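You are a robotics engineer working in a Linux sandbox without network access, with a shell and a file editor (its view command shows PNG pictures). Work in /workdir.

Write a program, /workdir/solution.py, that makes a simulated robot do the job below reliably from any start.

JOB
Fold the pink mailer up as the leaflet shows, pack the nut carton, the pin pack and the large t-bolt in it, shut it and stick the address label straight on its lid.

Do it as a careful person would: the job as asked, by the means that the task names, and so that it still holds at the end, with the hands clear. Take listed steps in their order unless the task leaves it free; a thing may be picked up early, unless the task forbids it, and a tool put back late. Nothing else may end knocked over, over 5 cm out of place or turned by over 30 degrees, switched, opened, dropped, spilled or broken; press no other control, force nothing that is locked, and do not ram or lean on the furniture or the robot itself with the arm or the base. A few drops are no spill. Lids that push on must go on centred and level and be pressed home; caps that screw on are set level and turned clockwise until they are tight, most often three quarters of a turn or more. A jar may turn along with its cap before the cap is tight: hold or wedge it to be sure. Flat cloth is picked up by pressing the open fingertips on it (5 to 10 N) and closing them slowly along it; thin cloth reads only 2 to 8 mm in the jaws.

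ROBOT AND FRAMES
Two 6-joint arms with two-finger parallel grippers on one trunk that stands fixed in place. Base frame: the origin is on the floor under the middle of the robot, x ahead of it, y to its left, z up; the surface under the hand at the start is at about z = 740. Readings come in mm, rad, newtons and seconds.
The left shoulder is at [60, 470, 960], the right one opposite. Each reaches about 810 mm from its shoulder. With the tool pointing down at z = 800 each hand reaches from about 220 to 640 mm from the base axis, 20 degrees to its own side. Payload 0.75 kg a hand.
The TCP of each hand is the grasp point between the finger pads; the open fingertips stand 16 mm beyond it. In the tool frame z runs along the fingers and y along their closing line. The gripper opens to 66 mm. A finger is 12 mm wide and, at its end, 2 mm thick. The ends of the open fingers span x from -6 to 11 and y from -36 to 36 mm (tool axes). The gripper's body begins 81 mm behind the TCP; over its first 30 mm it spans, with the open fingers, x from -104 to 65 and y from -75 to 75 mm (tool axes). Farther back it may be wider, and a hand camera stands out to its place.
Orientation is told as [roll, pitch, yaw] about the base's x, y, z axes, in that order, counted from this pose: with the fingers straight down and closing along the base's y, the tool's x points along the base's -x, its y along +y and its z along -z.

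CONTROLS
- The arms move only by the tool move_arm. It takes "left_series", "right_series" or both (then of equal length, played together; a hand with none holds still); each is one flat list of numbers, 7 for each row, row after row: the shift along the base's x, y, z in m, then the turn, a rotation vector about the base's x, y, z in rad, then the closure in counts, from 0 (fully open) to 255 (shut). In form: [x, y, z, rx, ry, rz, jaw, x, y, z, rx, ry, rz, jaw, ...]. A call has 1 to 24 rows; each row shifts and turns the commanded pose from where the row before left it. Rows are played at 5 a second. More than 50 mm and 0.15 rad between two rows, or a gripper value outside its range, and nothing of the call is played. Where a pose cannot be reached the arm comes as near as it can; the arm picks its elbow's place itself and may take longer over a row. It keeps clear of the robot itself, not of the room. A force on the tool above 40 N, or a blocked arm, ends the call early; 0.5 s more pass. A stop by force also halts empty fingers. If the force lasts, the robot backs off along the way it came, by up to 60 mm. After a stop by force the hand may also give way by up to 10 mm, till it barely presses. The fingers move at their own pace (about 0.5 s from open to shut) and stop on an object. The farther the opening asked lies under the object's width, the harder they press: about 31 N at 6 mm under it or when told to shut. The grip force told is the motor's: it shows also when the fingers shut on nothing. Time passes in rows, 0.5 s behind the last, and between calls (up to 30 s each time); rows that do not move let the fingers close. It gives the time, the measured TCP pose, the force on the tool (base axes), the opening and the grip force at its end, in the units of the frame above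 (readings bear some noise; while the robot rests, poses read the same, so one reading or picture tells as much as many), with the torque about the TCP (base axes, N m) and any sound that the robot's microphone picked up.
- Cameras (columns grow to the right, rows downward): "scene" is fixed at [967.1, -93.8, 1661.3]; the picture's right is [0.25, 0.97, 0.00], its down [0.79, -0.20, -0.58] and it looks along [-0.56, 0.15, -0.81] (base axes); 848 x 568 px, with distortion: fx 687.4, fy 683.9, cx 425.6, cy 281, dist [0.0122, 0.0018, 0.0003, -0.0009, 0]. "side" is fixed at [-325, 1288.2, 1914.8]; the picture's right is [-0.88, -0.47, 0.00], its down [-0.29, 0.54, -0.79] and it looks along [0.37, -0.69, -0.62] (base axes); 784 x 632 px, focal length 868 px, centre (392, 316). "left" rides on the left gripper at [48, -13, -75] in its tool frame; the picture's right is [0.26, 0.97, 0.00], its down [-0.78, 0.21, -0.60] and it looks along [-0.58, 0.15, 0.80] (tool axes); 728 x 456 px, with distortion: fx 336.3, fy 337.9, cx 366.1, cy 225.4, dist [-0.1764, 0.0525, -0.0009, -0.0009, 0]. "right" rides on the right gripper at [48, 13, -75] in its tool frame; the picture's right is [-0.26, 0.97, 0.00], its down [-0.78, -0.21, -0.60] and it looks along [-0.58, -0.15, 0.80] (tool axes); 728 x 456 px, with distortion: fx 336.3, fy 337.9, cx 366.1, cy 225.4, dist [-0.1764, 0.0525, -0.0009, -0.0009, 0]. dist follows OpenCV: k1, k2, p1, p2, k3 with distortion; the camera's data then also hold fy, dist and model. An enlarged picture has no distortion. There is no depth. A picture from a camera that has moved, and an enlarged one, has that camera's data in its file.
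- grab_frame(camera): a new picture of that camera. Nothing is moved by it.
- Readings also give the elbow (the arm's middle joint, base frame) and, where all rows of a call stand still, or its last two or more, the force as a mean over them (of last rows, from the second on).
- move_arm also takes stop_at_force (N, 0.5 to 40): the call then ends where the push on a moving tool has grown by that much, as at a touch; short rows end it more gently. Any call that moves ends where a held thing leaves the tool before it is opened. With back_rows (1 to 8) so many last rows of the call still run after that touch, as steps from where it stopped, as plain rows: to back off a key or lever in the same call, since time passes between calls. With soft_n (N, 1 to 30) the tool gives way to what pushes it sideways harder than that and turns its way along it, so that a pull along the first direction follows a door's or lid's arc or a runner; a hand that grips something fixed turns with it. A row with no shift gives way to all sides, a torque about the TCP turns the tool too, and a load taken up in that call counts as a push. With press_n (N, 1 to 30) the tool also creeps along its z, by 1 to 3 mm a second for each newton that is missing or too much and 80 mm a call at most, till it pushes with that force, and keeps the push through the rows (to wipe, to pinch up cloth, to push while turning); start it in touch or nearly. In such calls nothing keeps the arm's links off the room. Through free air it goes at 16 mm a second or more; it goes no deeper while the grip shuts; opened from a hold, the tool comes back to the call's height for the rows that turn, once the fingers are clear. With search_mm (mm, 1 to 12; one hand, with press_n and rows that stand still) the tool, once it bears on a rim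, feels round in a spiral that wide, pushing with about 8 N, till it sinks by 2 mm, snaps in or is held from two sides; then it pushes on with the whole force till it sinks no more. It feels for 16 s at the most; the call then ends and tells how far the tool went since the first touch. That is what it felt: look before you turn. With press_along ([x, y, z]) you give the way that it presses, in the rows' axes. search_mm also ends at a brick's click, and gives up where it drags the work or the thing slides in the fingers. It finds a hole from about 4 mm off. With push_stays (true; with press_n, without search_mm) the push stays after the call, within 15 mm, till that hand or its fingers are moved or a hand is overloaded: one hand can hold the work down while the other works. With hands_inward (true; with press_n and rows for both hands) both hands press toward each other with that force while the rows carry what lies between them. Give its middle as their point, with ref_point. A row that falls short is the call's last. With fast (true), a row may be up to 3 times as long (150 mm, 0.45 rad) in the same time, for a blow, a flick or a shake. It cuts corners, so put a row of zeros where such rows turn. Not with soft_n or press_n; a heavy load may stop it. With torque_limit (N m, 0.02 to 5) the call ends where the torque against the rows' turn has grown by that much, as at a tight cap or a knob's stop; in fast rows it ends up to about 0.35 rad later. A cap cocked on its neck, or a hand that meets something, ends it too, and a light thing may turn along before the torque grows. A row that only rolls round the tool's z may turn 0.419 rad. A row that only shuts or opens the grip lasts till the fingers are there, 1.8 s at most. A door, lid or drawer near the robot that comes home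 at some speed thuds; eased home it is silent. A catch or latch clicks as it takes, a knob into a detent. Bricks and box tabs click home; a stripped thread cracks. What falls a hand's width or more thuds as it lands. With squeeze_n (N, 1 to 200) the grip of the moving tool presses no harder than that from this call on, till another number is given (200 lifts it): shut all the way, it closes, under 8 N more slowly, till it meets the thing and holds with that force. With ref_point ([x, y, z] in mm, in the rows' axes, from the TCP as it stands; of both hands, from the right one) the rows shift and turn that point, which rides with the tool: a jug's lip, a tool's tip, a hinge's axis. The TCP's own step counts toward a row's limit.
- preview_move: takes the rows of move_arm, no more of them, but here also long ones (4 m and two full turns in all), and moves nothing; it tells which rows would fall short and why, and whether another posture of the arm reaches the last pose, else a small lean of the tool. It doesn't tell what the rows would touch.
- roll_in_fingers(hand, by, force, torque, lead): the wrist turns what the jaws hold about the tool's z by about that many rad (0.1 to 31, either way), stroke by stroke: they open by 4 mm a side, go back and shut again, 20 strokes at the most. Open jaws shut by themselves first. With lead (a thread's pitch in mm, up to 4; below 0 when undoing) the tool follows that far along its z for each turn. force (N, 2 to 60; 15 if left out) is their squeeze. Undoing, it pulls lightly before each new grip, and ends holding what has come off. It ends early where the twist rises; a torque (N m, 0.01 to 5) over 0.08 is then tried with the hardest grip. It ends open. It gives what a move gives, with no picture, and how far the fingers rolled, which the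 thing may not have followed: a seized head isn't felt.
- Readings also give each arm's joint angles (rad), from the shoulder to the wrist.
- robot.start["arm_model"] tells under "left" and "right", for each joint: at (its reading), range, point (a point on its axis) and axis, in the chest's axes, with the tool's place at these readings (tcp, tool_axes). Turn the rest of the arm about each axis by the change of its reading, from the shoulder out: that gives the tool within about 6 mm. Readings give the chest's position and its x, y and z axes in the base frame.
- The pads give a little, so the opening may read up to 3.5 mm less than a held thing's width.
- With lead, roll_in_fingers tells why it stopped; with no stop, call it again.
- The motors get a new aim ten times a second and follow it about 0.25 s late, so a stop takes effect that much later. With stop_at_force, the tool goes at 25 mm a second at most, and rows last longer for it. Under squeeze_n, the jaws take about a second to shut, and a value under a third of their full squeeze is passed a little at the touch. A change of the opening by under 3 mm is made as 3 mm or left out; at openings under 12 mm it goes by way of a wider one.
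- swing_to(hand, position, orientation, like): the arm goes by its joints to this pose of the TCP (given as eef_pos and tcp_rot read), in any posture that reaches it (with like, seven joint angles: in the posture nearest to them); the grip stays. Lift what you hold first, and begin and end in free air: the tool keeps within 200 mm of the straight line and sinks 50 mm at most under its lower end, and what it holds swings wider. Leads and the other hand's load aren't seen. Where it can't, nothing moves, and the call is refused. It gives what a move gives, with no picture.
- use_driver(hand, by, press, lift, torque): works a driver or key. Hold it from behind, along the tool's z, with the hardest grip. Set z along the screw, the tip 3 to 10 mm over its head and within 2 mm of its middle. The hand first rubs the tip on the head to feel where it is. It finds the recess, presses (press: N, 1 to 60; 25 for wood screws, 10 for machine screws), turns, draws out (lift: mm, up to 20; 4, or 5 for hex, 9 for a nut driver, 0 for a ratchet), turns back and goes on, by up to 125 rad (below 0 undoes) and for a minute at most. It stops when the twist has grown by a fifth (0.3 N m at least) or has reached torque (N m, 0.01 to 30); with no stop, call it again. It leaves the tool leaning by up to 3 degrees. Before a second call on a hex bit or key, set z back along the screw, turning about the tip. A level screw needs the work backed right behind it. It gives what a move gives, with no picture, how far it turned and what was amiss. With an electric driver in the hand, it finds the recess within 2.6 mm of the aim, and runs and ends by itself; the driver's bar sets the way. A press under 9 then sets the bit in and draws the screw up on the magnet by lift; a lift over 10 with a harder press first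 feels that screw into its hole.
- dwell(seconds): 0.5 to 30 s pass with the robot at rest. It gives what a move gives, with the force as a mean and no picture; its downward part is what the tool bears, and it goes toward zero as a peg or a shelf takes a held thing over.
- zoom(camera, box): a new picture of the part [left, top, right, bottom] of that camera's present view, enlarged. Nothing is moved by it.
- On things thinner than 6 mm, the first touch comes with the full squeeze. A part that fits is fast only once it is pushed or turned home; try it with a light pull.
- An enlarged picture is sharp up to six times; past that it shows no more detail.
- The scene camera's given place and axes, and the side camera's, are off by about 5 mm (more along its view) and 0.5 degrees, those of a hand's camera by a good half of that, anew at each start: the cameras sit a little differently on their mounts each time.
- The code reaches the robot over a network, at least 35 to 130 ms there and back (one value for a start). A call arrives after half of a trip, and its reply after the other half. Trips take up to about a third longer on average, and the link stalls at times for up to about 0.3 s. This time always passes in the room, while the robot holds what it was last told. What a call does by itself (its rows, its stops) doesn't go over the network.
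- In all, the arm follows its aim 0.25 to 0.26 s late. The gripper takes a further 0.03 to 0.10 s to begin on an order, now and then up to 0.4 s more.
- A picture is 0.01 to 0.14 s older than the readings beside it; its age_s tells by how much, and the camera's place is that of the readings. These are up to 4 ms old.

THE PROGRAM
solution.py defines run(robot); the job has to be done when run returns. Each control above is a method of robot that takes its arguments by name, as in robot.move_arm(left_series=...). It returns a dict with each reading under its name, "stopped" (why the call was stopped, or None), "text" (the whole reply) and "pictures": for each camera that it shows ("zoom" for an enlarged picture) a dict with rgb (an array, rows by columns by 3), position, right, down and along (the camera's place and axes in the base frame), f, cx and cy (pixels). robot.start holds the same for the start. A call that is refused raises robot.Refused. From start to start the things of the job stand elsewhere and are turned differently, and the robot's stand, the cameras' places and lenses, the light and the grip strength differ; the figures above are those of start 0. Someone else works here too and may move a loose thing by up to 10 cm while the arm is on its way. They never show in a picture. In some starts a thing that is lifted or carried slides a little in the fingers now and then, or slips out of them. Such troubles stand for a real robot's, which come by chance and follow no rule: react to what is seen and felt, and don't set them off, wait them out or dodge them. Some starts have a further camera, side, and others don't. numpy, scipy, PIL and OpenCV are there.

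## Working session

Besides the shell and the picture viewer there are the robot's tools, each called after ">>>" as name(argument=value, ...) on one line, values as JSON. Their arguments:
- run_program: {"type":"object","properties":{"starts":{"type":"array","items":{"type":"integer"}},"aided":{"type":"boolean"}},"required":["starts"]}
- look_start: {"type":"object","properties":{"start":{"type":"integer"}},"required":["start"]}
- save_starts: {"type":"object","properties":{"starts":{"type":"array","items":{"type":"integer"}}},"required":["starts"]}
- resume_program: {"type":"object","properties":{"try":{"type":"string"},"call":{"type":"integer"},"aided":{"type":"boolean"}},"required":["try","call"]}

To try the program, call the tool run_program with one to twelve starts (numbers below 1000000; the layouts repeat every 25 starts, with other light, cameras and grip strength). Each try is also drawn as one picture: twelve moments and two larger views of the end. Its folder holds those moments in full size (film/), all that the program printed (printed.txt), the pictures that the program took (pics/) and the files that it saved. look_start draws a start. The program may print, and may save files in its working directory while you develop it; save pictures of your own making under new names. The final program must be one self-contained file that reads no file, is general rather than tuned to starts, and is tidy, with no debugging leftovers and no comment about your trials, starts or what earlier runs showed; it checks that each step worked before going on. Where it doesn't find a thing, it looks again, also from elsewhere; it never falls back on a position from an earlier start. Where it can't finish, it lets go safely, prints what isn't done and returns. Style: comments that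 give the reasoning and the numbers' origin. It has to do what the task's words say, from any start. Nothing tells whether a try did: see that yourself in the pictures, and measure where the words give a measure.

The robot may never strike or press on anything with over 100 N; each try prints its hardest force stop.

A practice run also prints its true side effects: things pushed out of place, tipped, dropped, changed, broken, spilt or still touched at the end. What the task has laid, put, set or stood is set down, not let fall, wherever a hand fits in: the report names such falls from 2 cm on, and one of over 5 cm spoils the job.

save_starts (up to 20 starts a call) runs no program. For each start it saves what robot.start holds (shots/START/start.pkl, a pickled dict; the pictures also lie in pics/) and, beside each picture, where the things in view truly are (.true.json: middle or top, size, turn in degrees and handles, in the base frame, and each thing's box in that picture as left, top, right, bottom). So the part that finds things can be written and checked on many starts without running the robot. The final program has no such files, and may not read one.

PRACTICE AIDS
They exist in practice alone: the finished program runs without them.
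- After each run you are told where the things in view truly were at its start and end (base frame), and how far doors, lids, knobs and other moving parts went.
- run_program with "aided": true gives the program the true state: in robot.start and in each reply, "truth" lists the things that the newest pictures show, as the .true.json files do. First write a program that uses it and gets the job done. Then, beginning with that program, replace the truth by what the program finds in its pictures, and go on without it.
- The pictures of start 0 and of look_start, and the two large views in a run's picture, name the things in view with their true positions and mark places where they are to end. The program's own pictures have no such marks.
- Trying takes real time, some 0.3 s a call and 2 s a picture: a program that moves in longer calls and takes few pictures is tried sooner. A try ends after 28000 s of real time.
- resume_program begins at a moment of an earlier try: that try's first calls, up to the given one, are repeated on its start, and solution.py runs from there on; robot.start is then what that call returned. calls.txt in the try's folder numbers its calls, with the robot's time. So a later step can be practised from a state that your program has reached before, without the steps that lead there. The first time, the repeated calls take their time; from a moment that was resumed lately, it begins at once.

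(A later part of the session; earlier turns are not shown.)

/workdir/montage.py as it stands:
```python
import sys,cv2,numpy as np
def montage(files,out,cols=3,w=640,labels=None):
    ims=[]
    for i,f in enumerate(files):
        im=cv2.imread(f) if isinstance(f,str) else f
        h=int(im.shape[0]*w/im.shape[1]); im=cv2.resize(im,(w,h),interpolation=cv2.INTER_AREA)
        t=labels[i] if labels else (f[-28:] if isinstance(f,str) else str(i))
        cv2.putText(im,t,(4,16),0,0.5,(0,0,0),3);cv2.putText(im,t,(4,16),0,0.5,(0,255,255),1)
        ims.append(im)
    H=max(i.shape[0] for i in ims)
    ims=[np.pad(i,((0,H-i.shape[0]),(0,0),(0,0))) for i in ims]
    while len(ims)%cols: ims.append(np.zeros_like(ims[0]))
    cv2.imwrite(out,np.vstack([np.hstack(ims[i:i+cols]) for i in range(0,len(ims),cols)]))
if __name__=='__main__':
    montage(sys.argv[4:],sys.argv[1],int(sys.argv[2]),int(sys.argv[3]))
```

```bash
cd /workdir; cat src/c_flat.py src/d_mailer.py
```

```text
# ---------------------------------------------------------------------------------------------
# The flat blank, and calibration of the arms on it.
# ---------------------------------------------------------------------------------------------
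CARD = 1.6
CUT_EDGES = [
    [(-111.8, 10.5), (-111.8, 83.5)], [(-110, 83.7), (-108.8, 107), (-94.5, 132.7), (-60, 132.7)],
    [(-54.7, 128), (-54.7, 144)], [(-51.5, 144.5), (-48.3, 204.8), (-38, 204.8)], [(-18, 204.8), (18, 204.8)],
    [(38, 204.8), (48.3, 204.8), (51.5, 144.5)], [(54.7, 144), (54.7, 128)],
    [(60, 132.7), (94.5, 132.7), (108.8, 107), (110, 83.7)],
    [(113.5, 80), (116.5, 92), (124, 103.5), (134, 113), (145, 120.5), (157, 127.3), (193.7, 127.3), (211, 79)],
    [(216.5, 73.5), (246.5, 73.5), (255, 71.8), (262, 67), (266.8, 60), (268.5, 51.5), (268.5, 0)]]


def edge_points(lines, step=3.0):
    points, normals = [], []
    for line in lines:
        for a, b in zip(np.array(line, float), np.array(line[1:], float)):
            length = np.linalg.norm(b - a)
            t = (b - a) / length
            for s in np.linspace(2, length - 2, max(2, int(length / step))):
                points.append(np.r_[a + t * s, 0])
                normals.append(vec(-t[1], t[0], 0))
    mirror = vec(1, -1, 1)
    return np.vstack([points, points * mirror]), np.vstack([normals, normals * mirror])


OUTLINE, OUTWARD = edge_points(CUT_EDGES)


class Frame:
    """A level frame on the table."""

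    def __init__(self, x, y, yaw, z=TABLE):
        self.origin, self.yaw, self.axes = vec(x, y, z), yaw, about_z(yaw)

    def __call__(self, *point):
        return self.origin + np.asarray(point[0] if len(point) == 1 else point, float) @ self.axes.T

    def way(self, *direction):
        return np.asarray(direction[0] if len(direction) == 1 else direction, float) @ self.axes.T

    def local(self, point):
        return (np.asarray(point, float) - self.origin) @ self.axes


def pinkness(rgb):
    f = cv2.GaussianBlur(rgb.astype(np.float32), (0, 0), 0.8)
    r, g, b = f[..., 0], f[..., 1], f[..., 2]
    return 3 * (b - g + 0.25 * (r - g)) / (r + g + b + 40), f.mean(2)


def find_edges(camera, pink, light, points, outward, reach):
    px = camera.project(points)
    t = camera.project(points + np.cross(UP, outward)) - px
    n = np.column_stack([-t[:, 1], t[:, 0]]) / np.linalg.norm(t, axis=1)[:, None]
    n *= np.sign(((camera.project(points + outward) - px) * n).sum(1))[:, None]
    s = np.arange(-reach - 3, reach + 3.01, 0.5)
    lines = px[:, None] + s[None, :, None] * n[:, None]
    a, l = sample(pink, lines), sample(light, lines)
    drop = a[:, 4:-8] - a[:, 8:-4]
    hidden = np.minimum(l[:, :-12], l[:, 12:]) < 0.45 * np.maximum(l[:, :-12], l[:, 12:])
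    drop = np.where(np.isnan(drop) | hidden | ~(a[:, :-12] > 0.02) | ~(a[:, 12:] < 0.02), 0, drop)
    i, k = drop.argmax(1).clip(1, drop.shape[1] - 2), np.arange(len(px))
    y0, y1, y2 = drop[k, i - 1], drop[k, i], drop[k, i + 1]
    off = s[6:-6][i] + 0.5 * np.clip(0.5 * (y0 - y2) / np.minimum(y0 - 2 * y1 + y2, -1e-9), -1, 1)
    found = y1 > 0.08
    return points[found], (px + off[:, None] * n)[found], n[found]


def camera_from_blank(camera, blank):
    pink, light = pinkness(camera.rgb)
    points, outward = blank(OUTLINE + CARD * UP), blank.way(OUTWARD)
    x = np.zeros(6)
    for reach in (40, 26, 12, 6, 4, 3):
        view = camera.nudged(x)
        seen = view.shows(points)
        if seen.sum() < 40:
            return None
        p, px, n = find_edges(view, pink, light, points[seen], outward[seen], reach)
        if len(p) < 40:
            return None
        fit = least_squares(lambda x: np.r_[((camera.nudged(x).project(p) - px) * n).sum(1), x[:3] / 20, x[3:] / 0.08],
                            x, loss='cauchy', f_scale=max(reach / 6, 0.5), x_scale=[1] * 3 + [0.004] * 3)
        x = fit.x
    hits = (np.abs(fit.fun[:-6]) < 1).sum()
    if hits < 100:
        return None
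    spread = np.linalg.inv(fit.jac.T @ fit.jac) * 0.3 ** 2 + np.diag([0.3 ** 2] * 3 + [0.001 ** 2] * 3)
    return camera.nudged(x), np.linalg.cholesky(np.linalg.inv(spread)).T


ERROR_SPREAD = np.r_[rad([2, 0.5, 0.5, 5, 2, 4]), 8, 8, 3, 3, 3, 4, rad([0.4] * 3)]


def fit_arms(rig, views, blank):
    """views: (hand, state, camera as read, camera found, weights)"""
    def apply(x):
        for i, arm in enumerate(rig.arms.values()):
            arm.offsets, arm.shift, arm.mount = np.split(x[15 * i:15 * i + 15] * ERROR_SPREAD, [6, 9])
        return Frame(blank.origin[0] + 20 * x[30], blank.origin[1] + 20 * x[31], blank.yaw + 0.1 * x[32])

    def misfit(x):
        moved, out = apply(x), []
        spin = moved.axes @ blank.axes.T
        for hand, state, told, found, weights in views:
            camera = rig[hand].true_camera(told, state)
            out.append(weights @ np.r_[camera.place - moved(blank.local(found.place)),
                                       turn_of(camera.axes @ (spin @ found.axes).T)])
        return np.r_[np.ravel(out), x]

    fit = least_squares(misfit, np.zeros(33), loss='soft_l1', f_scale=2)
    return apply(fit.x), np.linalg.norm(fit.fun[:-33].reshape(-1, 6), axis=1)



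# ---------------------------------------------------------------------------------------------
# The mailer as a tree of flat panels, measured on pictures of the blank. u points from the middle
# of the base to the lid, v to the left. An angle is 0 where a panel lies flat with its parent.
# ---------------------------------------------------------------------------------------------
def mirrored(half):
    return half + [(u, -v) for u, v in half[::-1]]


def make_panels():
    """name: (parent, point on the crease, direction from the crease outward, outline)"""
    panels = {
        'base': (None, (0, 0), (1, 0), mirrored([(-53.5, 85.5), (53.5, 85.5)])),
        'front': ('base', (-53.5, 0), (-1, 0), mirrored([(-101.3, 0.1), (-104.4, 7.4), (-111.8, 10.5), (-111.8, 83.7),
                                                         (-53.5, 83.7)])),
        'back': ('base', (53.5, 0), (1, 0), mirrored([(53.5, 83.7), (111.5, 83.7)])),
        'lid': ('back', (111.5, 0), (1, 0), mirrored([(111.5, 77.5), (215.5, 77.5)])),
        'flap': ('lid', (215.5, 0), (1, 0), mirrored([(215.5, 73.5), (246.5, 73.5), (255, 71.8), (262, 67),
                                                      (266.8, 60), (268.5, 51.5)]))}
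    ear = [(56, 83.7), (56, 128.7), (60, 132.7), (94.5, 132.7), (108.8, 107), (110, 83.7)]
    for side, s in SIDE.items():
        for name, parent, u, v, outline in (
                ('front ear', 'front', -78, 83.7, [(-u, v) for u, v in ear]),
                ('back ear', 'back', 78, 83.7, ear),
                ('outer', 'base', 0, 85.5, [(-54.7, 85.5), (-54.7, 143), (54.7, 143), (54.7, 85.5)]),
                ('top', side + ' outer', 0, 143, [(-52, 143), (-51.5, 148), (51.5, 148), (52, 143)]),
                ('inner', side + ' top', 0, 148, [(-51.5, 148), (-48.3, 204.8), (48.3, 204.8), (51.5, 148)]),
                ('wing', 'lid', 175, 77.5, [(113, 77.5), (113.5, 80), (116.5, 92), (124, 103.5), (134, 113),
                                            (145, 120.5), (157, 127.3), (193.7, 127.3), (211.5, 77.5)])):
            panels[f'{side} {name}'] = (parent, (u, s * v), (0, s), [(u, s * v) for u, v in outline])
    return panels


PANELS = make_panels()


def along_lines(corners, step, closed=True):
    corners = np.asarray(corners, float)
    ends = zip(corners, np.roll(corners, -1, 0) if closed else corners[1:])
    return np.vstack([np.linspace(a, b, int(np.linalg.norm(b - a) / step) + 1, endpoint=False) for a, b in ends])


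def flat(points):
    """Places (u, v) on the blank as points in the middle of the card's thickness."""
    points = np.asarray(points, float)
    return np.concatenate([points, np.full(points.shape[:-1] + (1,), CARD / 2)], -1)


RIMS = {name: flat(along_lines(panel[3], 12)) for name, panel in PANELS.items()}


class Mailer:
    def __init__(self, frame, angles=None):
        self.frame = frame
        self.angles = dict(angles or dict.fromkeys(PANELS, 0.0))

    def bent(self, changes):
        return Mailer(self.frame, {**self.angles, **changes})

    def placing(self, name):
        """Rotation and shift that take a panel from the flat blank to where it is."""
        parent, point, out, _ = PANELS[name]
        if parent is None:
            return self.frame.axes, self.frame.origin
        axes, origin = self.placing(parent)
        bend = turn(np.cross(vec(*out, 0), UP) * rad(self.angles[name]))
        return axes @ bend, origin + axes @ (flat(point) - bend @ flat(point))

    def point(self, name, points):
        axes, origin = self.placing(name)
        return origin + np.asarray(points, float) @ axes.T

    def cloud(self, leave_out=()):
        """Points on the rims of the panels, as far as they stand up from the table."""
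        points = np.vstack([self.point(name, RIMS[name]) for name in PANELS if name not in leave_out])
        return points[points[:, 2] > TABLE + 5]
```

```bash
cd /workdir; cat src/e_plan.py src/f_fold.py
```

```text
# ---------------------------------------------------------------------------------------------
# Keeping clear. The hand is a set of solids measured on pictures of it, in the tool's x, its y and
# the distance behind the fingertips. Everything else is a cloud of points.
# ---------------------------------------------------------------------------------------------
HAND_BLOCKS = np.array([[(-25, -75, 87), (22, 75, 115)],  # rail
                        [(20, -25, 87), (64, 25, 110)],  # camera
                        [(-116, -23, 104), (-25, 23, 155)],  # bracket opposite the camera
                        [(-38, -36, 115), (36, 36, 245)]], float)  # wrist
FOREARM_RADIUS = 38.0
# The plate that the arms stand on overhangs the table up to x = 170.
PLATE = np.array([(x, y, z) for x, z in ((170, 775), (170, 803), (170, 833), (140, 833), (105, 833), (70, 833))
                  for y in range(-590, 591, 20)], float)


def finger_size(depth):
    return np.minimum(5.5 + 0.36 * depth, 28), np.minimum(1.5 + 0.45 * depth, 26)


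def block_rims(low, high, step):
    (x0, y0, z0), (x1, y1, z1) = low, high
    ring = along_lines([(x0, y0), (x0, y1), (x1, y1), (x1, y0)], step)
    return np.vstack([np.column_stack([ring, np.full(len(ring), z)]) for z in np.linspace(z0, z1, int((z1 - z0) / 35) + 2)])


BODY_POINTS = np.vstack([block_rims(*block, 26) for block in HAND_BLOCKS])


def opening_at(jaw):
    return 66 * (1 - jaw / 255)


def hand_points(way):
    half = opening_at(way.jaw) / 2
    fingers = [(i * finger_size(d)[0], j * (half + finger_size(d)[1]), d)
               for d in (0, 14, 28, 42, 56, 70) for i in (-1, 0, 1) for j in (-1, 1)]
    return way.tip + (np.vstack([fingers, BODY_POINTS]) * (1, 1, -1)) @ way.axes.T


def hand_gap(way, points, fingers=True):
    """The least distance from the hand to the points; below 0 where one lies inside it."""
    p = (points - way.tip) @ way.axes * (1, 1, -1)
    p = p[(np.abs(p - (-26, 0, 122)) < (140, 125, 175)).all(1)]
    if not len(p):
        return 50.0
    out = np.maximum(HAND_BLOCKS[:, None, 0] - p, p - HAND_BLOCKS[:, None, 1])
    gap = (np.linalg.norm(out.clip(0), axis=2) + out.max(2).clip(max=0)).min()
    if fingers:
        wide, thick = finger_size(p[:, 2])
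        gap = min(gap, np.max([0.94 * (np.abs(p[:, 0]) - wide), -p[:, 2], p[:, 2] - 88,
                               0.91 * (np.abs(p[:, 1]) - opening_at(way.jaw) / 2 - thick)], 0).min())
    return min(gap, 50.0)


class Posed:
    """An arm at a waypoint."""

    def __init__(self, arm, way, q):
        self.way, self.q = way, q
        elbow, wrist = chain(arm.hand, q + arm.offsets)[:2]
        self.forearm = np.linspace(wrist, elbow, 9) + arm.shift
        self.points = hand_points(way)

    def gap_to(self, points, fingers=True):
        if not len(points):
            return 50.0
        return min(hand_gap(self.way, points, fingers), cdist(self.forearm, points).min() - FOREARM_RADIUS)

    def gap_to_arm(self, other):
        if cdist(self.points[::7], other.points[::7]).min() > 110:
            return 50.0
        return min(self.gap_to(other.points), other.gap_to(self.points),
                   cdist(self.forearm, other.forearm).min() - 2 * FOREARM_RADIUS)


def posed_now(arm):
    return Posed(arm, Way(*arm.pose(), arm.goal.jaw), arm.q)


def lack(have, want):
    """0 where there is as much as wanted, 1 where there is none; it goes on rising from there."""
    return (max(want - have, 0) / want) ** 2


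def follow(arm, ways):
    """The arm at each of the waypoints, and a cost for the worst posture; None where it cannot follow."""
    best = None
    first = arm.joints_for(ways[0].tip, ways[0].axes)
    if first is None:
        return None
    for flipped in (False, True):
        near = np.r_[first[:3], wrap(first[3] + np.pi * flipped), first[4], wrap(first[5] + np.pi * flipped)]
        if abs(near[3]) > 2.2:
            continue
        path, cost = [], 0.0
        for way in ways:
            q = arm.joints_for(way.tip, way.axes, near)
            if q is None or (q < JOINT_MIN + 0.08).any() or (q > JOINT_MAX - 0.08).any():
                break
            # A straight wrist or elbow makes the joints race; a wrist that is bent back sags.
            cost = max(cost, 6 * lack(abs(q[4]), 0.45) + 6 * lack(q[2] - 0.25, 0.55) + 0.3 * (q[4] < 0)
                       + 0.05 * q[3] ** 2 + 0.01 * q[5] ** 2)
            path.append(q)
            near = q
        else:
            if best is None or cost < best[1]:
                best = path, cost
    return best and ([Posed(arm, way, q) for way, q in zip(ways, best[0])], best[1])


class Choice:
    def __init__(self, cost, option, poses):
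        self.cost, self.option, self.poses = cost, option, poses


def choices(rig, hand, options, stroke, card=(), others=(), count=1, limit=6.0):
    """The cheapest of the options (cost, option) for a stroke, given as stroke(option) -> waypoints.
    Cost is added for a poor posture and for coming near the table, the things on it, the given
    points of card and the given poses of the other arm."""
    best, arm = [], rig[hand]
    for cost, option in sorted(options, key=lambda o: o[0]):
        if cost >= limit:
            break
        followed = follow(arm, stroke(option))
        if followed is None:
            continue
        poses, posture = followed
        cost += posture
        if cost < limit:
            cost += 8 * lack(min(p.points[36:, 2].min() for p in poses) - TABLE, 15)
            cost += 8 * lack(min(p.gap_to(rig.room) for p in poses), 15)
        if cost < limit and len(card):
            cost += 2 * lack(min(p.gap_to(card) for p in poses), 8)
        if cost < limit and others:
            cost += 8 * lack(min(p.gap_to_arm(o) for p in poses[::-1] for o in others), 25)
        if cost < limit:
            best = sorted(best + [Choice(cost, option, poses)], key=lambda c: c.cost)[:count]
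            limit = best[-1].cost if len(best) == count else limit
    return best


def choose(*arguments, **named):
    return next(iter(choices(*arguments, **named)), None)


def choose_pair(firsts, second, what, limit=6.0):
    """The cheapest pair of one of the choices for one hand and second(choice, limit) for the other."""
    best = None
    for first in firsts:
        partner = second(first, limit - first.cost) if first.cost < limit - 0.2 else None
        if partner:
            best, limit = (first, partner), first.cost + partner.cost
    if best is None:
        raise Trouble(f'the hands cannot get at the {what}')
    print('plan', what, *[(np.round(np.hstack(c.option), 2).tolist(), round(float(c.cost), 2)) for c in best])
    return best


def other_hand(hand):
    return 'left' if hand == 'right' else 'right'


def home(arm):
    """Out of the way: high up on its own side."""
    tip = vec(340, 300 * SIDE[arm.hand], 985)
    axes = about_z(-0.54 * SIDE[arm.hand]) @ DOWN_TOOL
    return arm.joints_for(tip, axes)


def travel(rig, hand, q, jaw=None, card=()):
    """Goes to the joint angles q through free air: straight in the joints where that is clear, else
    by way of higher places."""
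    arm, other = rig[hand], posed_now(rig[other_hand(hand)])
    jaw = arm.goal.jaw if jaw is None else jaw
    start = arm.joints_for(arm.goal.tip, arm.goal.axes, arm.q)
    start = arm.q if start is None else start

    def raised(q, by):
        tip, axes = arm.pose(q)
        for inward in (0.3, 0.7, 1.2):
            up = arm.joints_for(tip + by * (UP + inward * unit((shoulder(hand) - tip) * (0.3, 1, 0))), axes, q)
            if up is not None and (up > JOINT_MIN + 0.05).all() and (up < JOINT_MAX - 0.05).all():
                return up
        return q

    def poses_on(corners):
        poses = []
        for a, b in zip(corners, corners[1:]):
            (p0, a0), (p1, a1) = arm.pose(a), arm.pose(b)
            count = int(max(np.linalg.norm(p1 - p0) / 30, (np.abs(b - a) * (19, 19, 14, 9, 9, 9)).max())) + 1
            poses += [Posed(arm, Way(*arm.pose(x), jaw), x) for x in np.linspace(a, b, count + 1)[1:]]
        return poses

    def gaps(p):
        return vec(p.points[:, 2].min() - TABLE, p.gap_to(rig.room), p.gap_to_arm(other) - 10, p.gap_to(card) + 8)

    wanted = np.minimum(20, np.minimum(*[gaps(Posed(arm, Way(*arm.pose(x), jaw), x)) for x in (start, q)]) - 2)
    routes = [[], [raised(start, 50), raised(q, 50)], [raised(start, 120), raised(q, 120)],
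              [raised(start, 100), home(arm), raised(q, 100)], [raised(start, 190), raised(q, 190)]]
    best = None
    for route in routes:
        poses = poses_on([start, *route, q])
        spare = min((gaps(p) - wanted).min() for p in poses)
        if best is None or spare > best[0]:
            best = spare, poses
        if spare >= 0:
            break
    if best[0] < -12:
        raise Trouble(f'there is no clear way for the {hand} hand')
    rig.move({hand: [p.way for p in best[1]]}, step=48, firm=True)


def go_home(rig, hand, card=()):
    travel(rig, hand, home(rig[hand]), card=card)


# ---------------------------------------------------------------------------------------------
# Folding.
# ---------------------------------------------------------------------------------------------
def leaning_axes(lean, closing):
    """Tool axes with the hand's body leaning over by the level vector `lean` (its length in rad)."""
    return tool_axes(-turn(np.cross(UP, lean)) @ UP, closing)


def finger_way(point, axes, finger, opening, order=None, push=None):
    """The waypoint that sets the lower corner of one fingertip (+1 or -1 along the tool's y) at a point."""
    corner = axes[:, 1] * finger * opening / 2 - axes[:, 0] * 5.5 * np.clip(axes[2, 0] / 0.05, -1, 1)
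    return Way(point - corner, axes, jaw_for(opening if order is None else order), push)


def backed_off(way, by):
    return Way(way.tip + by * UP, way.axes, way.jaw)


def plan_hold(rig, hand, mailer, spots, card, others, limit=6.0):
    """A way of pressing the shut fingertips on one of the spots (u, v) of the flat card."""
    def stroke(option):
        spot, lean, bearing, yaw = option
        point = mailer.frame(*spot, CARD)
        toward = about_z(bearing) @ unit((shoulder(hand) - point) * (1, 1, 0))
        way = finger_way(point, leaning_axes(lean * toward, about_z(yaw) @ toward), 0, 0)
        return [backed_off(way, 40), way]

    options = [(0.15 * i + 0.6 * lean ** 2 + 0.2 * bearing ** 2, (spot, lean, bearing, yaw))
               for i, spot in enumerate(spots) for lean in (0.15, 0.35, 0.55, 0.75) for bearing in (-0.9, -0.45, 0, 0.45, 0.9)
               for yaw in np.arange(8) * np.pi / 4]
    return choose(rig, hand, options, stroke, card, others, limit=limit)


def hold(rig, hand, plan, card, force=20):
    above, down = plan.poses
    travel(rig, hand, above.q, SHUT, card)
    rig.move({hand: backed_off(down.way, 6)}, step=15)
    rig.settle([hand], 2.5, 1)
    rig.move({hand: [down.way, Way(push=-force * UP)]}, step=4, free=False, rest=1)


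def let_go(rig, hand, by=40):
    goal = rig[hand].goal
    rig.move({hand: [Way(), backed_off(goal, 8)]}, step=4, free=False)
    rig.move({hand: backed_off(goal, by)})


class Crease:
    """The circle on which the edge of a flat panel swings up, through a place `along` its crease."""

    def __init__(self, mailer, name, length, along=0.0):
        _, point, out, _ = PANELS[name]
        self.out = mailer.frame.way(*out, 0)
        self.line = np.cross(UP, self.out)
        self.origin = mailer.frame(flat(point)) + along * self.line
        self.length = length

    def ray(self, angle):
        return self.out * np.cos(rad(angle)) + UP * np.sin(rad(angle))

    def at(self, angle, inset):
        return self.origin + (self.length - inset) * self.ray(angle)


def fold_ways(crease, flip, sideways, end, opening=50, inset=12, lean=0.1, last_lean=0.1):
    """Waypoints for raising a flat panel with the inner face of one finger. Card is too thin to get
    under, so the finger stands on the table, pushes on the cut edge and takes it up by friction.
    The edge creeps off the fingertip near 25 degrees, but the panel then stays a few mm off the
    table; the second time the edge sits well on the finger and is swept over."""
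    def way(point, gap, order=None, push=None, tilt=lean):
        axes = leaning_axes(tilt * crease.out + sideways * crease.line, flip * crease.out)
        return finger_way(point, axes, flip, gap, order, push)

    foot = crease.at(0, -3) - 0.5 * UP
    narrow = opening - 16
    land = [way(foot + 40 * UP, opening), way(foot + 5 * UP, opening)]
    meet = [way(foot, opening, push=-2 * UP)] + [way(foot, opening, opening - by, -UP) for by in (8, 16)]
    lift = [way(crease.at(a, 2), narrow, push=-6 * crease.ray(a)) for a in (0, 2, 5, 10, 15, 21)]
    drop = [way(crease.at(21, 2), narrow), way(foot + 16 * UP, opening)]
    sweep = []
    for a in np.r_[0, 3, np.linspace(10, end, int(end / 9))]:
        sweep.append(way(crease.at(a, np.interp(a, (15, 60), (2, inset))) + np.interp(a, (120, 180), (0, CARD / 2)) * UP,
                         np.interp(a, (40, 120), (narrow, 22)), push=-np.interp(a, (25, 60), (4, 0)) * crease.ray(a),
                         tilt=np.interp(a, (20, 140), (lean, last_lean))))
    back = [way(crease.at(a, inset), 22, tilt=last_lean) for a in np.linspace(end - 10, 0.42 * end, 6)]
    return land, meet, lift, drop, sweep, back + [backed_off(back[-1], 40)]


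def fold_flat(rig, hand, mailer, name, length, places, end, spots, **shape):
    card = mailer.cloud()

    def ways(option):
        along, flip, sideways, last_lean = option
        return fold_ways(Crease(mailer, name, length, along), flip, sideways, end, last_lean=last_lean, **shape)

    def stroke(option):
        land, meet, _, _, sweep, back = ways(option)
        return [land[0], meet[0], *sweep[-1:3:-4][::-1], back[-1]]

    options = [(0.1 * i + 2 * sideways ** 2 + last_lean ** 2, (along, flip, sideways, last_lean))
               for i, along in enumerate(places) for flip in (1, -1) for sideways in (-0.5, -0.25, 0, 0.25, 0.5)
               for last_lean in (0.1, 0.3, 0.5)]
    holder = other_hand(hand)
    swept = np.vstack([mailer.bent({name: a}).cloud() for a in np.linspace(30, end, 5)])
    work, grip = choose_pair(choices(rig, hand, options, stroke, card, count=8),
                             lambda c, limit: plan_hold(rig, holder, mailer, spots, swept, c.poses, limit), name)
    land, meet, lift, drop, sweep, back = ways(work.option)
    hold(rig, holder, grip, card)
    travel(rig, hand, work.poses[0].q, land[0].jaw, card)
    for part in (lift + drop, sweep):
        rig.move({hand: land[1]}, step=12)
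        rig.settle([hand])
        rig.move({hand: meet}, step=9, free=False)
        rig.move({hand: part}, step=12, free=False, rest=1)
        DBG(rig, name)
    rig.move({hand: back}, step=15)
    let_go(rig, holder)
```

```bash
cd /workdir; cat src/z_dev.py e14.py build.sh last.sh mock.py; cat e5.py
```

```text
import pickle, time, copy
np.set_printoptions(precision=1, suppress=True, linewidth=170)
class Spy:
    """dev wrapper: counts calls, keeps pictures, prints events"""
    def __init__(s, robot):
        s._r=robot; s.start=robot.start; s.Refused=robot.Refused; s.n=0; s.log=[]; s.truth={}; s.t=0; s.tag=''; s.quiet=False
        s._truth(robot.start)
    def _truth(s,r):
        for t in r.get('truth') or []: s.truth[t['name'].replace('pink mailer ','')]=dict(t,call=s.n)
    def __getattr__(s,name):
        f=getattr(s._r,name)
        def g(**k):
            r=f(**k); s.n+=1; s._truth(r); s.t=r.get('time_s',s.t); s.last=r
            for l in r['text'].split('\n'):
                if any(x in l for x in('short','stopped','sound','hear','click','thud','slip','left the')) and name!='preview_move': print('   ! call',s.n,l[:150])
            return r
        return g
def dev_state(rig,**more):
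    return dict(arms={h:{k:(dict(v.__dict__) if isinstance(v,Way) else v) for k,v in a.__dict__.items()} for h,a in rig.arms.items()},**more)
def checkpoint(rig,name,**more):
    spy=rig.robot; print('== checkpoint',name,'call',spy.n,'t',spy.t)
    pickle.dump(dev_state(rig,n=spy.n,v=1,**more),open('cp_%s.pkl'%name,'wb'))
def restore(rig,st):
    for h,d in st['arms'].items():
        for k,v in d.items():
            if k=='goal': w=Way(); w.__dict__.update(v); v=w
            setattr(rig[h],k,v)
    rig.robot.n=st['n']
    for a in rig.arms.values(): a.goal.tip=a.pose(a.aim-a.drag*a.play)[0] if st.get('v',0)==0 else a.goal.tip
def true_frame(spy):
    m=spy.truth['pink mailer']; return Frame(*m['centre'][:2],rad(m['yaw']+90))
def err(rig,h):
    a=rig[h]; p,R=a.pose(); return '%s dP %s dR %.1f F %s op %.1f'%(h[0],p-a.goal.tip,np.degrees(np.linalg.norm(turn_of(R@a.goal.axes.T))),a.force,a.opening)
def snap(rig,name,point,mm=130,cams=('scene',)):
    if rig.robot.start.get('mock'): return
    spy=rig.robot
    for cam in cams:
        if cam in SIDE: rgb=spy.grab_frame(camera=cam)['pictures'][cam]['rgb']
        else:
            c=Camera(CAMS[cam]); u=c.project(point); h=mm*c.focal[0]/((point-c.place)@c.axes[:,2]); H,W=c.rgb.shape[:2]; w=h*W/H
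            l=np.clip(u[0]-w,0,W-2*w);t=np.clip(u[1]-h,0,H-2*h)
            rgb=spy.zoom(camera=cam,box=[int(x) for x in(l,t,l+2*w,t+2*h)])['pictures']['zoom']['rgb']
        cv2.imwrite('s_%03d_%s_%s.jpg'%(spy.n,name,cam),rgb[...,::-1])
CAMS={}
def angles(spy,fresh=3):
    ab=lambda n:n.replace('right ','R').replace('left ','L').replace(' wall','').replace('wall ','').replace('front','F').replace('back','B').replace(' ear','ear').replace('lid wing','wing')
    m=spy.truth['pink mailer']
    return 'box %s yaw %d tilt %s | '%(m['centre'],m['yaw']+90,m['tilt'])+' '.join('%s=%d'%(ab(n),t['now']) for n,t in sorted(spy.truth.items()) if 'now' in t and t['call']>spy.n-fresh and abs(t['now'])>1.5)
def leaning(hand,tip,lean,swing=0.,roll=0.):
    d=tip-shoulder(hand)
    return about_z(np.arctan2(d[1],d[0]))@about_x(swing)@about_y(-lean)@DOWN_TOOL@about_z(roll)
def begin(robot):
    robot=Spy(robot); rig=Rig(robot); restore(rig,STATE); CAMS.update(STATE['cams'])
    return robot,rig,Frame(*STATE['B'])

STATES={}; EXTRA={}
_move=Rig.move
def _logged(rig,*a,**k):
    STATES[rig.robot.n]=pickle.dumps(dev_state(rig,n=rig.robot.n,v=1,**{**{k:v for k,v in (STATE or {}).items() if k in('B','cams')},**EXTRA})); STATES['rig']=rig
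    return _move(rig,*a,**k)
Rig.move=_logged
def dev(f):
    def run(robot):
        try: f(robot)
        finally:
            rig=STATES.pop('rig',None)
            if rig:
                STATES[rig.robot.n]=pickle.dumps(dev_state(rig,n=rig.robot.n,v=1,**{**{k:v for k,v in (STATE or {}).items() if k in('B','cams')},**EXTRA}))
                pickle.dump(STATES,open('states.pkl','wb')); print('last call',rig.robot.n)
    return run

TN={'front':'front wall','back':'back wall','lid':'lid','flap':'tuck flap'}
for _s in SIDE: TN.update({_s+' front ear':_s+' front ear',_s+' back ear':_s+' back ear',_s+' outer':_s+' outer wall',_s+' top':_s+' wall top',_s+' inner':_s+' inner wall',_s+' wing':_s+' lid wing'})
def true_mailer(spy,old=None):
    A=dict(old.angles) if old else dict.fromkeys(PANELS,0.)
    for k,n in TN.items():
        if n in spy.truth: A[k]=spy.truth[n]['now']
    m=spy.truth['pink mailer']; return Mailer(Frame(*m['centre'][:2],rad(m['yaw']+90)),A)
def DBG(rig,name,mm=150,cams=('scene',),at=(0,0,30)):
    spy=rig.robot; snap(rig,name.replace(' ','-'),true_frame(spy)(*at),mm,cams); print('  ',spy.n,name,angles(spy,len(cams)),'|',err(rig,'left'),err(rig,'right'))
def dev_room(rig):
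    T=rig.robot.truth; pts=[PLATE]
    if 'address label' in T:
        t=T['address label']; F=Frame(*t['centre'][:2],rad(t['yaw'])); pts.append(F(block_rims((-60,-40,0),(60,102,76),15)))
    rig.room=np.vstack(pts)
def run(robot):
    robot,rig,B=begin(robot); robot.grab_frame(camera='scene'); dev_room(rig)
    M=Mailer(B)
    def after(n):
        nonlocal M
        DBG(rig,n+' done'); M=true_mailer(robot,M); print('t',robot.t)
    fold_flat(rig,'left',M,'front',58.3,(-35,-55),177,[(30,-20),(30,-50),(80,-30)]);after('front')
    for h,s in SIDE.items():
        fold_flat(rig,h,M,h+' back ear',49,(0,),177,[(10,-20*s),(10,-50*s),(130,-30*s)],inset=10);after('ear')
    for h in SIDE: go_home(rig,h,M.cloud())
    after('all')
#!/bin/bash
# build.sh exp.py [checkpoint.pkl | TRY CALL]
cd /workdir; cat src/[a-y]_*.py src/z_dev.py > solution.py
if [ -n "$3" ]; then python3 -c "
import base64,sys,pickle,glob
S=pickle.load(open(glob.glob('runs/$2*/states.pkl')[0],'rb'))
if $3 not in S: print('have',sorted(S),file=sys.stderr)
print('import base64\nSTATE=pickle.loads(base64.b64decode(%r))'%base64.b64encode(S[$3]))" >> solution.py
elif [ -n "$2" ]; then python3 -c "
import base64,sys,pickle
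b=open('$2','rb').read();print('import base64\nSTATE=pickle.loads(base64.b64decode(%r))'%base64.b64encode(b));print('call',pickle.loads(b)['n'],file=sys.stderr)" >> solution.py; else echo "STATE=None" >> solution.py; fi
cat $1 >> solution.py; echo "run=dev(run)" >> solution.py; python3 -m py_compile solution.py
#!/bin/bash
# last.sh [cols] [width] [glob] : montage of the snaps of the last run
cd /workdir; d=$(ls -d runs/* | tail -1); echo $d
python3 montage.py v/a.png ${1:-4} ${2:-480} $d/s_${3:-*}.jpg
"""kinematic dry run of solution.py: python3 mock.py [start]"""
import sys,pickle,runpy,json,glob,os,time,numpy as np
s=int(sys.argv[1]) if len(sys.argv)>1 else 0
os.makedirs('/tmp/mock',exist_ok=True);os.chdir('/tmp/mock')
G=runpy.run_path('/workdir/solution.py');globals().update({k:G[k] for k in('forward','inverse','turn','Rotation','DOWN_TOOL','SIDE')})
class Robot:
    Refused=RuntimeError
    def __init__(r):
        r.start=pickle.load(open(f'/workdir/shots/{s}/start.pkl','rb'));r.start['mock']=True
        r.start['truth']=[t for f in glob.glob(f'/workdir/shots/{s}/pics/*.true.json') for t in json.load(open(f))['things']]
        r.q={h:np.delete(r.start[h+'_joint angles'],2) for h in SIDE};r.op={h:66 for h in SIDE};r.t=0
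        if G['STATE']: r.q={h:G['STATE']['arms'][h]['aim'] for h in SIDE}
    def reply(r,**k):
        d=dict(text='',stopped=None,time_s=r.t,pictures={},**{})
        for h in SIDE:
            p,R=forward(h,r.q[h]);d.update({h+'_eef_pos':p,h+'_tcp_rot':Rotation.from_matrix(R@DOWN_TOOL).as_euler('xyz'),h+'_joint angles':np.insert(r.q[h],2,0),h+'_opening':r.op[h],h+'_contact_force':np.zeros(3),h+'_torque':np.zeros(3),h+'_gripper_force':0})
        d.update(k);return d
    def move_arm(r,**k):
        for h in SIDE:
            if h+'_series' in k:
                rows=np.reshape(k[h+'_series'],(-1,7));assert len(rows)<=24
                for w in rows:
                    assert np.linalg.norm(w[:3])<=.05 and np.linalg.norm(w[3:6])<=.15 and 0<=w[6]<=255,w
                    p,R=forward(h,r.q[h]);r.q[h]=inverse(h,p+w[:3]*1e3,turn(w[3:6])@R,r.q[h]);r.op[h]=66*(1-w[6]/255)
        r.t+=.2*len(rows)+.7;return r.reply()
    def grab_frame(r,camera): return r.reply(pictures={camera:r.start['pictures'][camera]})
    def zoom(r,camera,box): return r.reply(pictures={'zoom':r.start['pictures'][camera]})
    def dwell(r,seconds): return r.reply()
t=time.time();G['run'](Robot());print('cpu',round(time.time()-t,1))
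def leaning(hand,tip,lean,swing=0.,roll=0.):
    d=tip-shoulder(hand)
    return about_z(np.arctan2(d[1],d[0]))@about_x(swing)@about_y(-lean)@DOWN_TOOL@about_z(roll)
def calibrate(rig,blank):
    views=[]
    for hand,s in SIDE.items():
        for (u,v,z),lean,swing,roll in[((-40,130,230),.1,0,-.6),((-60,110,150),.45,.3,-.9),((-40,40,140),.35,-.3,0.),((60,100,130),.1,.25,.7),((20,190,130),.55,-.1,.2),((-30,120,210),-.1,-.2,-.3)]:
            tip=blank(u,v*s,z); R=leaning(hand,tip,lean,swing*s,roll*s)
            while True:
                q=rig[hand].joints_for(tip,R)
                if q is not None and q[2]>.55: break
                tip=tip+10*unit(shoulder(hand)-tip)
            rig.move({hand:Way(tip,R,OPEN)},step=35,rest=1)
            arm=rig[hand]; print(err(rig,hand),q)
            told=Camera(rig.robot.grab_frame(camera=hand)['pictures'][hand])
            o=camera_from_blank(told,blank)
            if o: views.append((hand,(arm.q,arm.tcp,arm.tcp_axes),told,*o))
        tip=vec(300,330*s,950); rig.move({hand:Way(tip,leaning(hand,tip,0.),OPEN)},step=35)
    blank,mis=fit_arms(rig,views,blank)
    print(mis,blank.origin,np.degrees(blank.yaw))
    for a in rig.arms.values():
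        a.goal=Way(*a.pose(),a.goal.jaw); print(np.degrees(a.offsets),a.shift,a.mount[:3],np.degrees(a.mount[3:]))
    return blank
def run(robot):
    robot=Spy(robot); rig=Rig(robot); CAMS.update(robot.start['pictures'])
    B=calibrate(rig,true_frame(robot))
    checkpoint(rig,'cal',B=(*B.origin[:2],B.yaw),cams={k:dict(v,rgb=np.zeros(v['rgb'].shape[:2]+(0,),'u1')) for k,v in CAMS.items()})
    data=[]
    for h,s in SIDE.items():
        a=rig[h]; tip=B(0,20*s,0); R=leaning(h,tip,.4)
        rig.move({h:Way(tip+30*UP,R,SHUT)}); print(err(rig,h)); rig.settle([h]); print(err(rig,h))
        for z in(10,5,3,1.6):
            rig.move({h:Way(tip+z*UP)},step=5,rest=1,free=z>4); print(z,err(rig,h))
        ra=unit((tip-shoulder(h))*[1,1,0]); la=np.cross(UP,ra)
        for F in([0,0,-3],[0,0,-6],[0,0,-10],[0,0,-15],[0,0,-20],[0,0,-15],[0,0,-10]):
            rig.move({h:Way(push=F)},rest=2,free=False); print(F,err(rig,h),((a.aim-a.q)*1e3).round(0))
            data.append((h,a.q,a.aim.copy(),a.force,robot.last[h+'_torque']))
        for d in(ra,la):
          for f in(1,2,0,-1,-2,0):
            rig.move({h:Way(push=d*f-15*UP)},rest=2,free=False); print(d*f,err(rig,h),((a.aim-a.q)*1e3).round(0))
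            data.append((h,a.q,a.aim.copy(),a.force,robot.last[h+'_torque']))
        rig.move({h:Way(tip+60*UP)});print(err(rig,h))
        tip=vec(300,330*s,950); rig.move({h:Way(tip,leaning(h,tip,0.),OPEN)},step=35)
    pickle.dump(data,open('data.pkl','wb'))
```

```bash
cd /workdir; ./last.sh 3 620; cat runs/019_start0/printed.txt; ls runs runs/019_start0 runs/019_start0/film; cat e10.py e11.py e12.py
```

```text
runs/019_start0
plan front ([-55.0, 1.0, 0.0, 0.1], 0.19) ([30.0, -50.0, 0.55, 0.9, 3.14], 0.53)
   39 front box [361.0, 2.0, 741.0] yaw -3 tilt 0 |  | l dP [ 2.4 -3.3  1.8] dR 0.7 F [ 0.1 -1.   2.6] op 50.0 r dP [-0.7 -1.6 -0.2] dR 5.3 F [-0.1  5.3 25.2] op 0.0
   44 front box [366.0, 1.0, 741.0] yaw -6 tilt 0 |  | l dP [-1.6 -3.3 -0.2] dR 0.3 F [-5.3  6.2  2.1] op 21.9 r dP [ 0.7 -3.5  0.2] dR 5.7 F [-0.7  2.7 25.7] op 0.0
   48 front done box [365.0, 0.0, 741.0] yaw -6 tilt 0 |  | l dP [ 0.8 -3.9  2.1] dR 0.1 F [-0.6  0.5 -3.6] op 21.9 r dP [-0.7 -0.7 -2. ] dR 0.7 F [ 0.4  0.7 -3.8] op 0.0
t 73.9
plan left back ear ([0.0, 1.0, 0.0, 0.3], 0.1) ([10.0, -50.0, 0.35, 0.0, 3.93], 0.24)
   61 left back ear box [368.0, -6.0, 741.0] yaw -11 tilt 0 |  | l dP [ 1.  -2.8  2.5] dR 0.2 F [ 1.8 -1.6 -2.4] op 49.9 r dP [-2.8 -7.8 -0.6] dR 1.9 F [ 1.7  1.6 23. ] op 0.0
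   68 left back ear box [368.0, -6.0, 741.0] yaw -11 tilt 0 |  | l dP [ 4.1 -1.3  1.7] dR 0.9 F [-5.6  5.6  1.9] op 22.8 r dP [-3.1 -8.1 -1.1] dR 1.9 F [ 0.8  1.8 23.1] op 0.0
   72 ear done box [370.0, -4.0, 741.0] yaw -11 tilt 0 |  | l dP [ 4.2 -3.4  1.2] dR 0.5 F [-0.1 -0.3 -2.9] op 22.8 r dP [0.8 1.  0.6] dR 0.4 F [ 1.3  0.7 -3.3] op 0.0
t 111.4
plan right back ear ([0.0, -1.0, 0.0, 0.3], 0.1) ([10.0, 50.0, 0.35, 0.0, 5.5], 0.23)
   81 right back ear box [370.0, -4.0, 741.0] yaw -11 tilt 0 |  | l dP [-2.4  1.2 -0.1] dR 0.6 F [ 0.7 -1.9 18.3] op 0.0 r dP [1.7 5.3 2.5] dR 0.9 F [ 3.7  2.  -2.7] op 50.0
   88 right back ear box [371.0, -3.0, 741.0] yaw -11 tilt 0 | RBear=6 | l dP [-2.4  3.1 -0.6] dR 1.0 F [ 0.9 -2.  19.7] op 0.0 r dP [ 0.7 -0.3 -1.3] dR 0.5 F [-6.8 -7.2  5. ] op 23.3
   92 ear done box [372.0, -4.0, 741.0] yaw -11 tilt 0 | RBear=6 | l dP [ 0.5  1.4 -0.7] dR 0.6 F [-0.1  0.9 -4.6] op 0.0 r dP [ 2.1  0.8 -0.5] dR 0.3 F [ 1.9  0.6 -3.7] op 23.2
t 139.8
   95 all done box [372.0, -4.0, 741.0] yaw -11 tilt 0 | RBear=6 | l dP [ 0.2 -3.1  7.6] dR 1.1 F [ 5.1 -4.5  0.7] op 0.0 r dP [1.8 2.3 7.7] dR 1.2 F [4.6 4.8 1.3] op 23.2
t 146.5
last call 95
runs:
003_start2
004_start0
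005_start0
006_start0
006_start2
007_start0
008_start0
009_start0
010_start0
011_start0
012_start0
013_start0
014_start0
015_start0
016_start0
017_start0
018_start0
019_start0

runs/019_start0:
calls.txt
film
film.png
pics
printed.txt
s_039_front_scene.jpg
s_044_front_scene.jpg
s_048_front-done_scene.jpg
s_061_left-back-ear_scene.jpg
s_068_left-back-ear_scene.jpg
s_072_ear-done_scene.jpg
s_081_right-back-ear_scene.jpg
s_088_right-back-ear_scene.jpg
s_092_ear-done_scene.jpg
s_095_all-done_scene.jpg
solution.py
states.pkl

runs/019_start0/film:
00_29s.png
01_44s.png
02_52s.png
03_64s.png
04_69s.png
05_87s.png
06_92s.png
07_107s.png
08_115s.png
09_128s.png
10_135s.png
11_147s.png
def run(robot):
    robot,rig,B=begin(robot)
    p=B(-80,-10,CARD); hold(rig,'right',p,leaning('right',p,.45,0,1.2),20)
    h='left';a=rig[h]; lean=.12; op=50
    R=tool_axes(B.way(0,-np.sin(lean),-np.cos(lean)),B.way(0,1,0))
    U=-78;V=83.7
    at=lambda v,z,j=None,**k: Way(B(U,v,z)-R@vec(0,op/2,0),R,jaw_for(op if j is None else j),**k)
    arc=lambda r,t:(V+r*np.cos(rad(t)),.8+r*np.sin(rad(t)))
    def rep(n,pic=True):
        snap(rig,n,B(U,V+20,10),50,('scene',)); t=robot.truth['left front ear']
        print(n,B.local(a.pose()[0]+a.pose()[1]@vec(0,a.opening/2,0)),err(rig,h),angles(robot,1),t['now'],t['call']-robot.n)
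    rig.move({h:at(135,30)});rig.move({h:at(135,5)},step=10);rig.settle([h]);print(err(rig,h),a.q)
    rig.move({h:[at(135,0.3,push=-2*UP)]},step=3,free=False);rep('down')
    rig.move({h:[at(135,0.3,j=op-8,push=-1*UP),at(135,0.3,j=op-16,push=-1*UP)]},step=3,free=False);rep('edge')
    op-=16
    for t in (0,2,4,7,10,15,20,30,40,50):
        rig.move({h:at(*arc(49,t),push=9*B.way(0,-np.cos(rad(t)),-np.sin(rad(t))))},step=3,free=False);rep('t%d'%t)
    rig.move({h:[at(150,35)]},step=8);rep('rel')
def run(robot):
    robot,rig,B=begin(robot)
    p=B(-80,-10,CARD); hold(rig,'right',p,leaning('right',p,.45,0,1.2),20)
    h='left';a=rig[h]; lean=.12; op=50
    R=tool_axes(B.way(0,-np.sin(lean),-np.cos(lean)),B.way(0,1,0))
    U=-78;V=83.7
    at=lambda v,z,j=None,**k: Way(B(U,v,z)-R@vec(0,op/2,0),R,jaw_for(op if j is None else j),**k)
    arc=lambda r,t:(V+r*np.cos(rad(t)),.8+r*np.sin(rad(t)))
    def rep(n,pic=True):
        snap(rig,n,B(U,V,10),60,('scene',)); t=robot.truth['left front ear']
        print(n,B.local(a.pose()[0]+a.pose()[1]@vec(0,a.opening/2,0)),err(rig,h),angles(robot,1),t['now'],t['call']-robot.n)
    rig.move({h:at(135,30)});rig.move({h:at(135,5)},step=10);rig.settle([h])
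    rig.move({h:[at(135,0.3,push=-2*UP)]},step=3,free=False)
    rig.move({h:[at(135,0.3,j=op-8,push=-1*UP),at(135,0.3,j=op-16,push=-1*UP)]},step=3,free=False)
    op-=16
    rig.move({h:[at(*arc(47,t),push=6*B.way(0,-np.cos(rad(t)),-np.sin(rad(t)))) for t in (0,2,5,10,15,20,25,30)]},step=5,free=False);rep('t30')
    rig.move({h:[at(150,25)]},step=8);rep('rel')
    op=0;lean=.6;R=tool_axes(B.way(0,-np.sin(lean),-np.cos(lean)),B.way(0,1,0))
    R=tool_axes(B.way(.3,-np.sin(lean),-np.cos(lean)),B.way(0,1,0))
    rig.move({h:at(150,20)});rig.move({h:at(145,3)},step=8);rig.settle([h],.6)
    for t in(45,60,90,120,150,175):
        rig.move({h:[at(145,3),at(128,3),at(*arc(40,10))]+[at(*arc(36,x)) for x in np.arange(30,t+1,5)]},step=6,free=False,rest=1);rep('p%d'%t)
        rig.move({h:[at(*arc(42,x)) for x in np.arange(t,10,-20)]+[at(145,5)]},step=12);rep('rel')
    robot.dwell(seconds=20);rep('20s')
def run(robot):
    robot,rig,B=begin(robot)
    h='left';a=rig[h]; lean=.12; op=34
    R=tool_axes(B.way(0,-np.sin(lean),-np.cos(lean)),B.way(0,1,0))
    U=-78;V=83.7-1
    at=lambda v,z,j=None,**k: Way(B(U,v,z)-R@vec(0,op/2,0),R,jaw_for(op if j is None else j),**k)
    arc=lambda r,t:(V+r*np.cos(rad(t)),.8+r*np.sin(rad(t)))
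    def rep(n,pic=True):
        snap(rig,n,B(U,V,10),60,('scene',)); t=robot.truth['left front ear']
        print(n,B.local(a.pose()[0]+a.pose()[1]@vec(0,a.opening/2,0)),err(rig,h),angles(robot,1),t['now'],t['call']-robot.n)
    rig.move({h:[at(*arc(47,t),push=f*B.way(0,-np.cos(rad(t)),-np.sin(rad(t)))) for t,f in ((35,6),(40,5),(45,3))]},step=5,free=False);rep('t45')
    rig.move({h:[at(150,35)]},step=8);rep('rel')
    op=0;lean=.45;R=tool_axes(B.way(0,-np.sin(lean),-np.cos(lean)),B.way(0,1,0))
    rig.move({h:at(150,20)});rig.move({h:at(145,7)},step=8);rig.settle([h],.6)
    for t in(50,70,90,120,150,172):
        rig.move({h:[at(145,7),at(124,7),at(*arc(40,15))]+[at(*arc(40,x)) for x in np.arange(30,t+1,5)]},step=6,free=False,rest=1);rep('p%d'%t)
        rig.move({h:[at(*arc(42,x)) for x in np.arange(t,20,-20)]+[at(145,9)]},step=12);rep('rel')
    robot.dwell(seconds=20);rep('20s')
```

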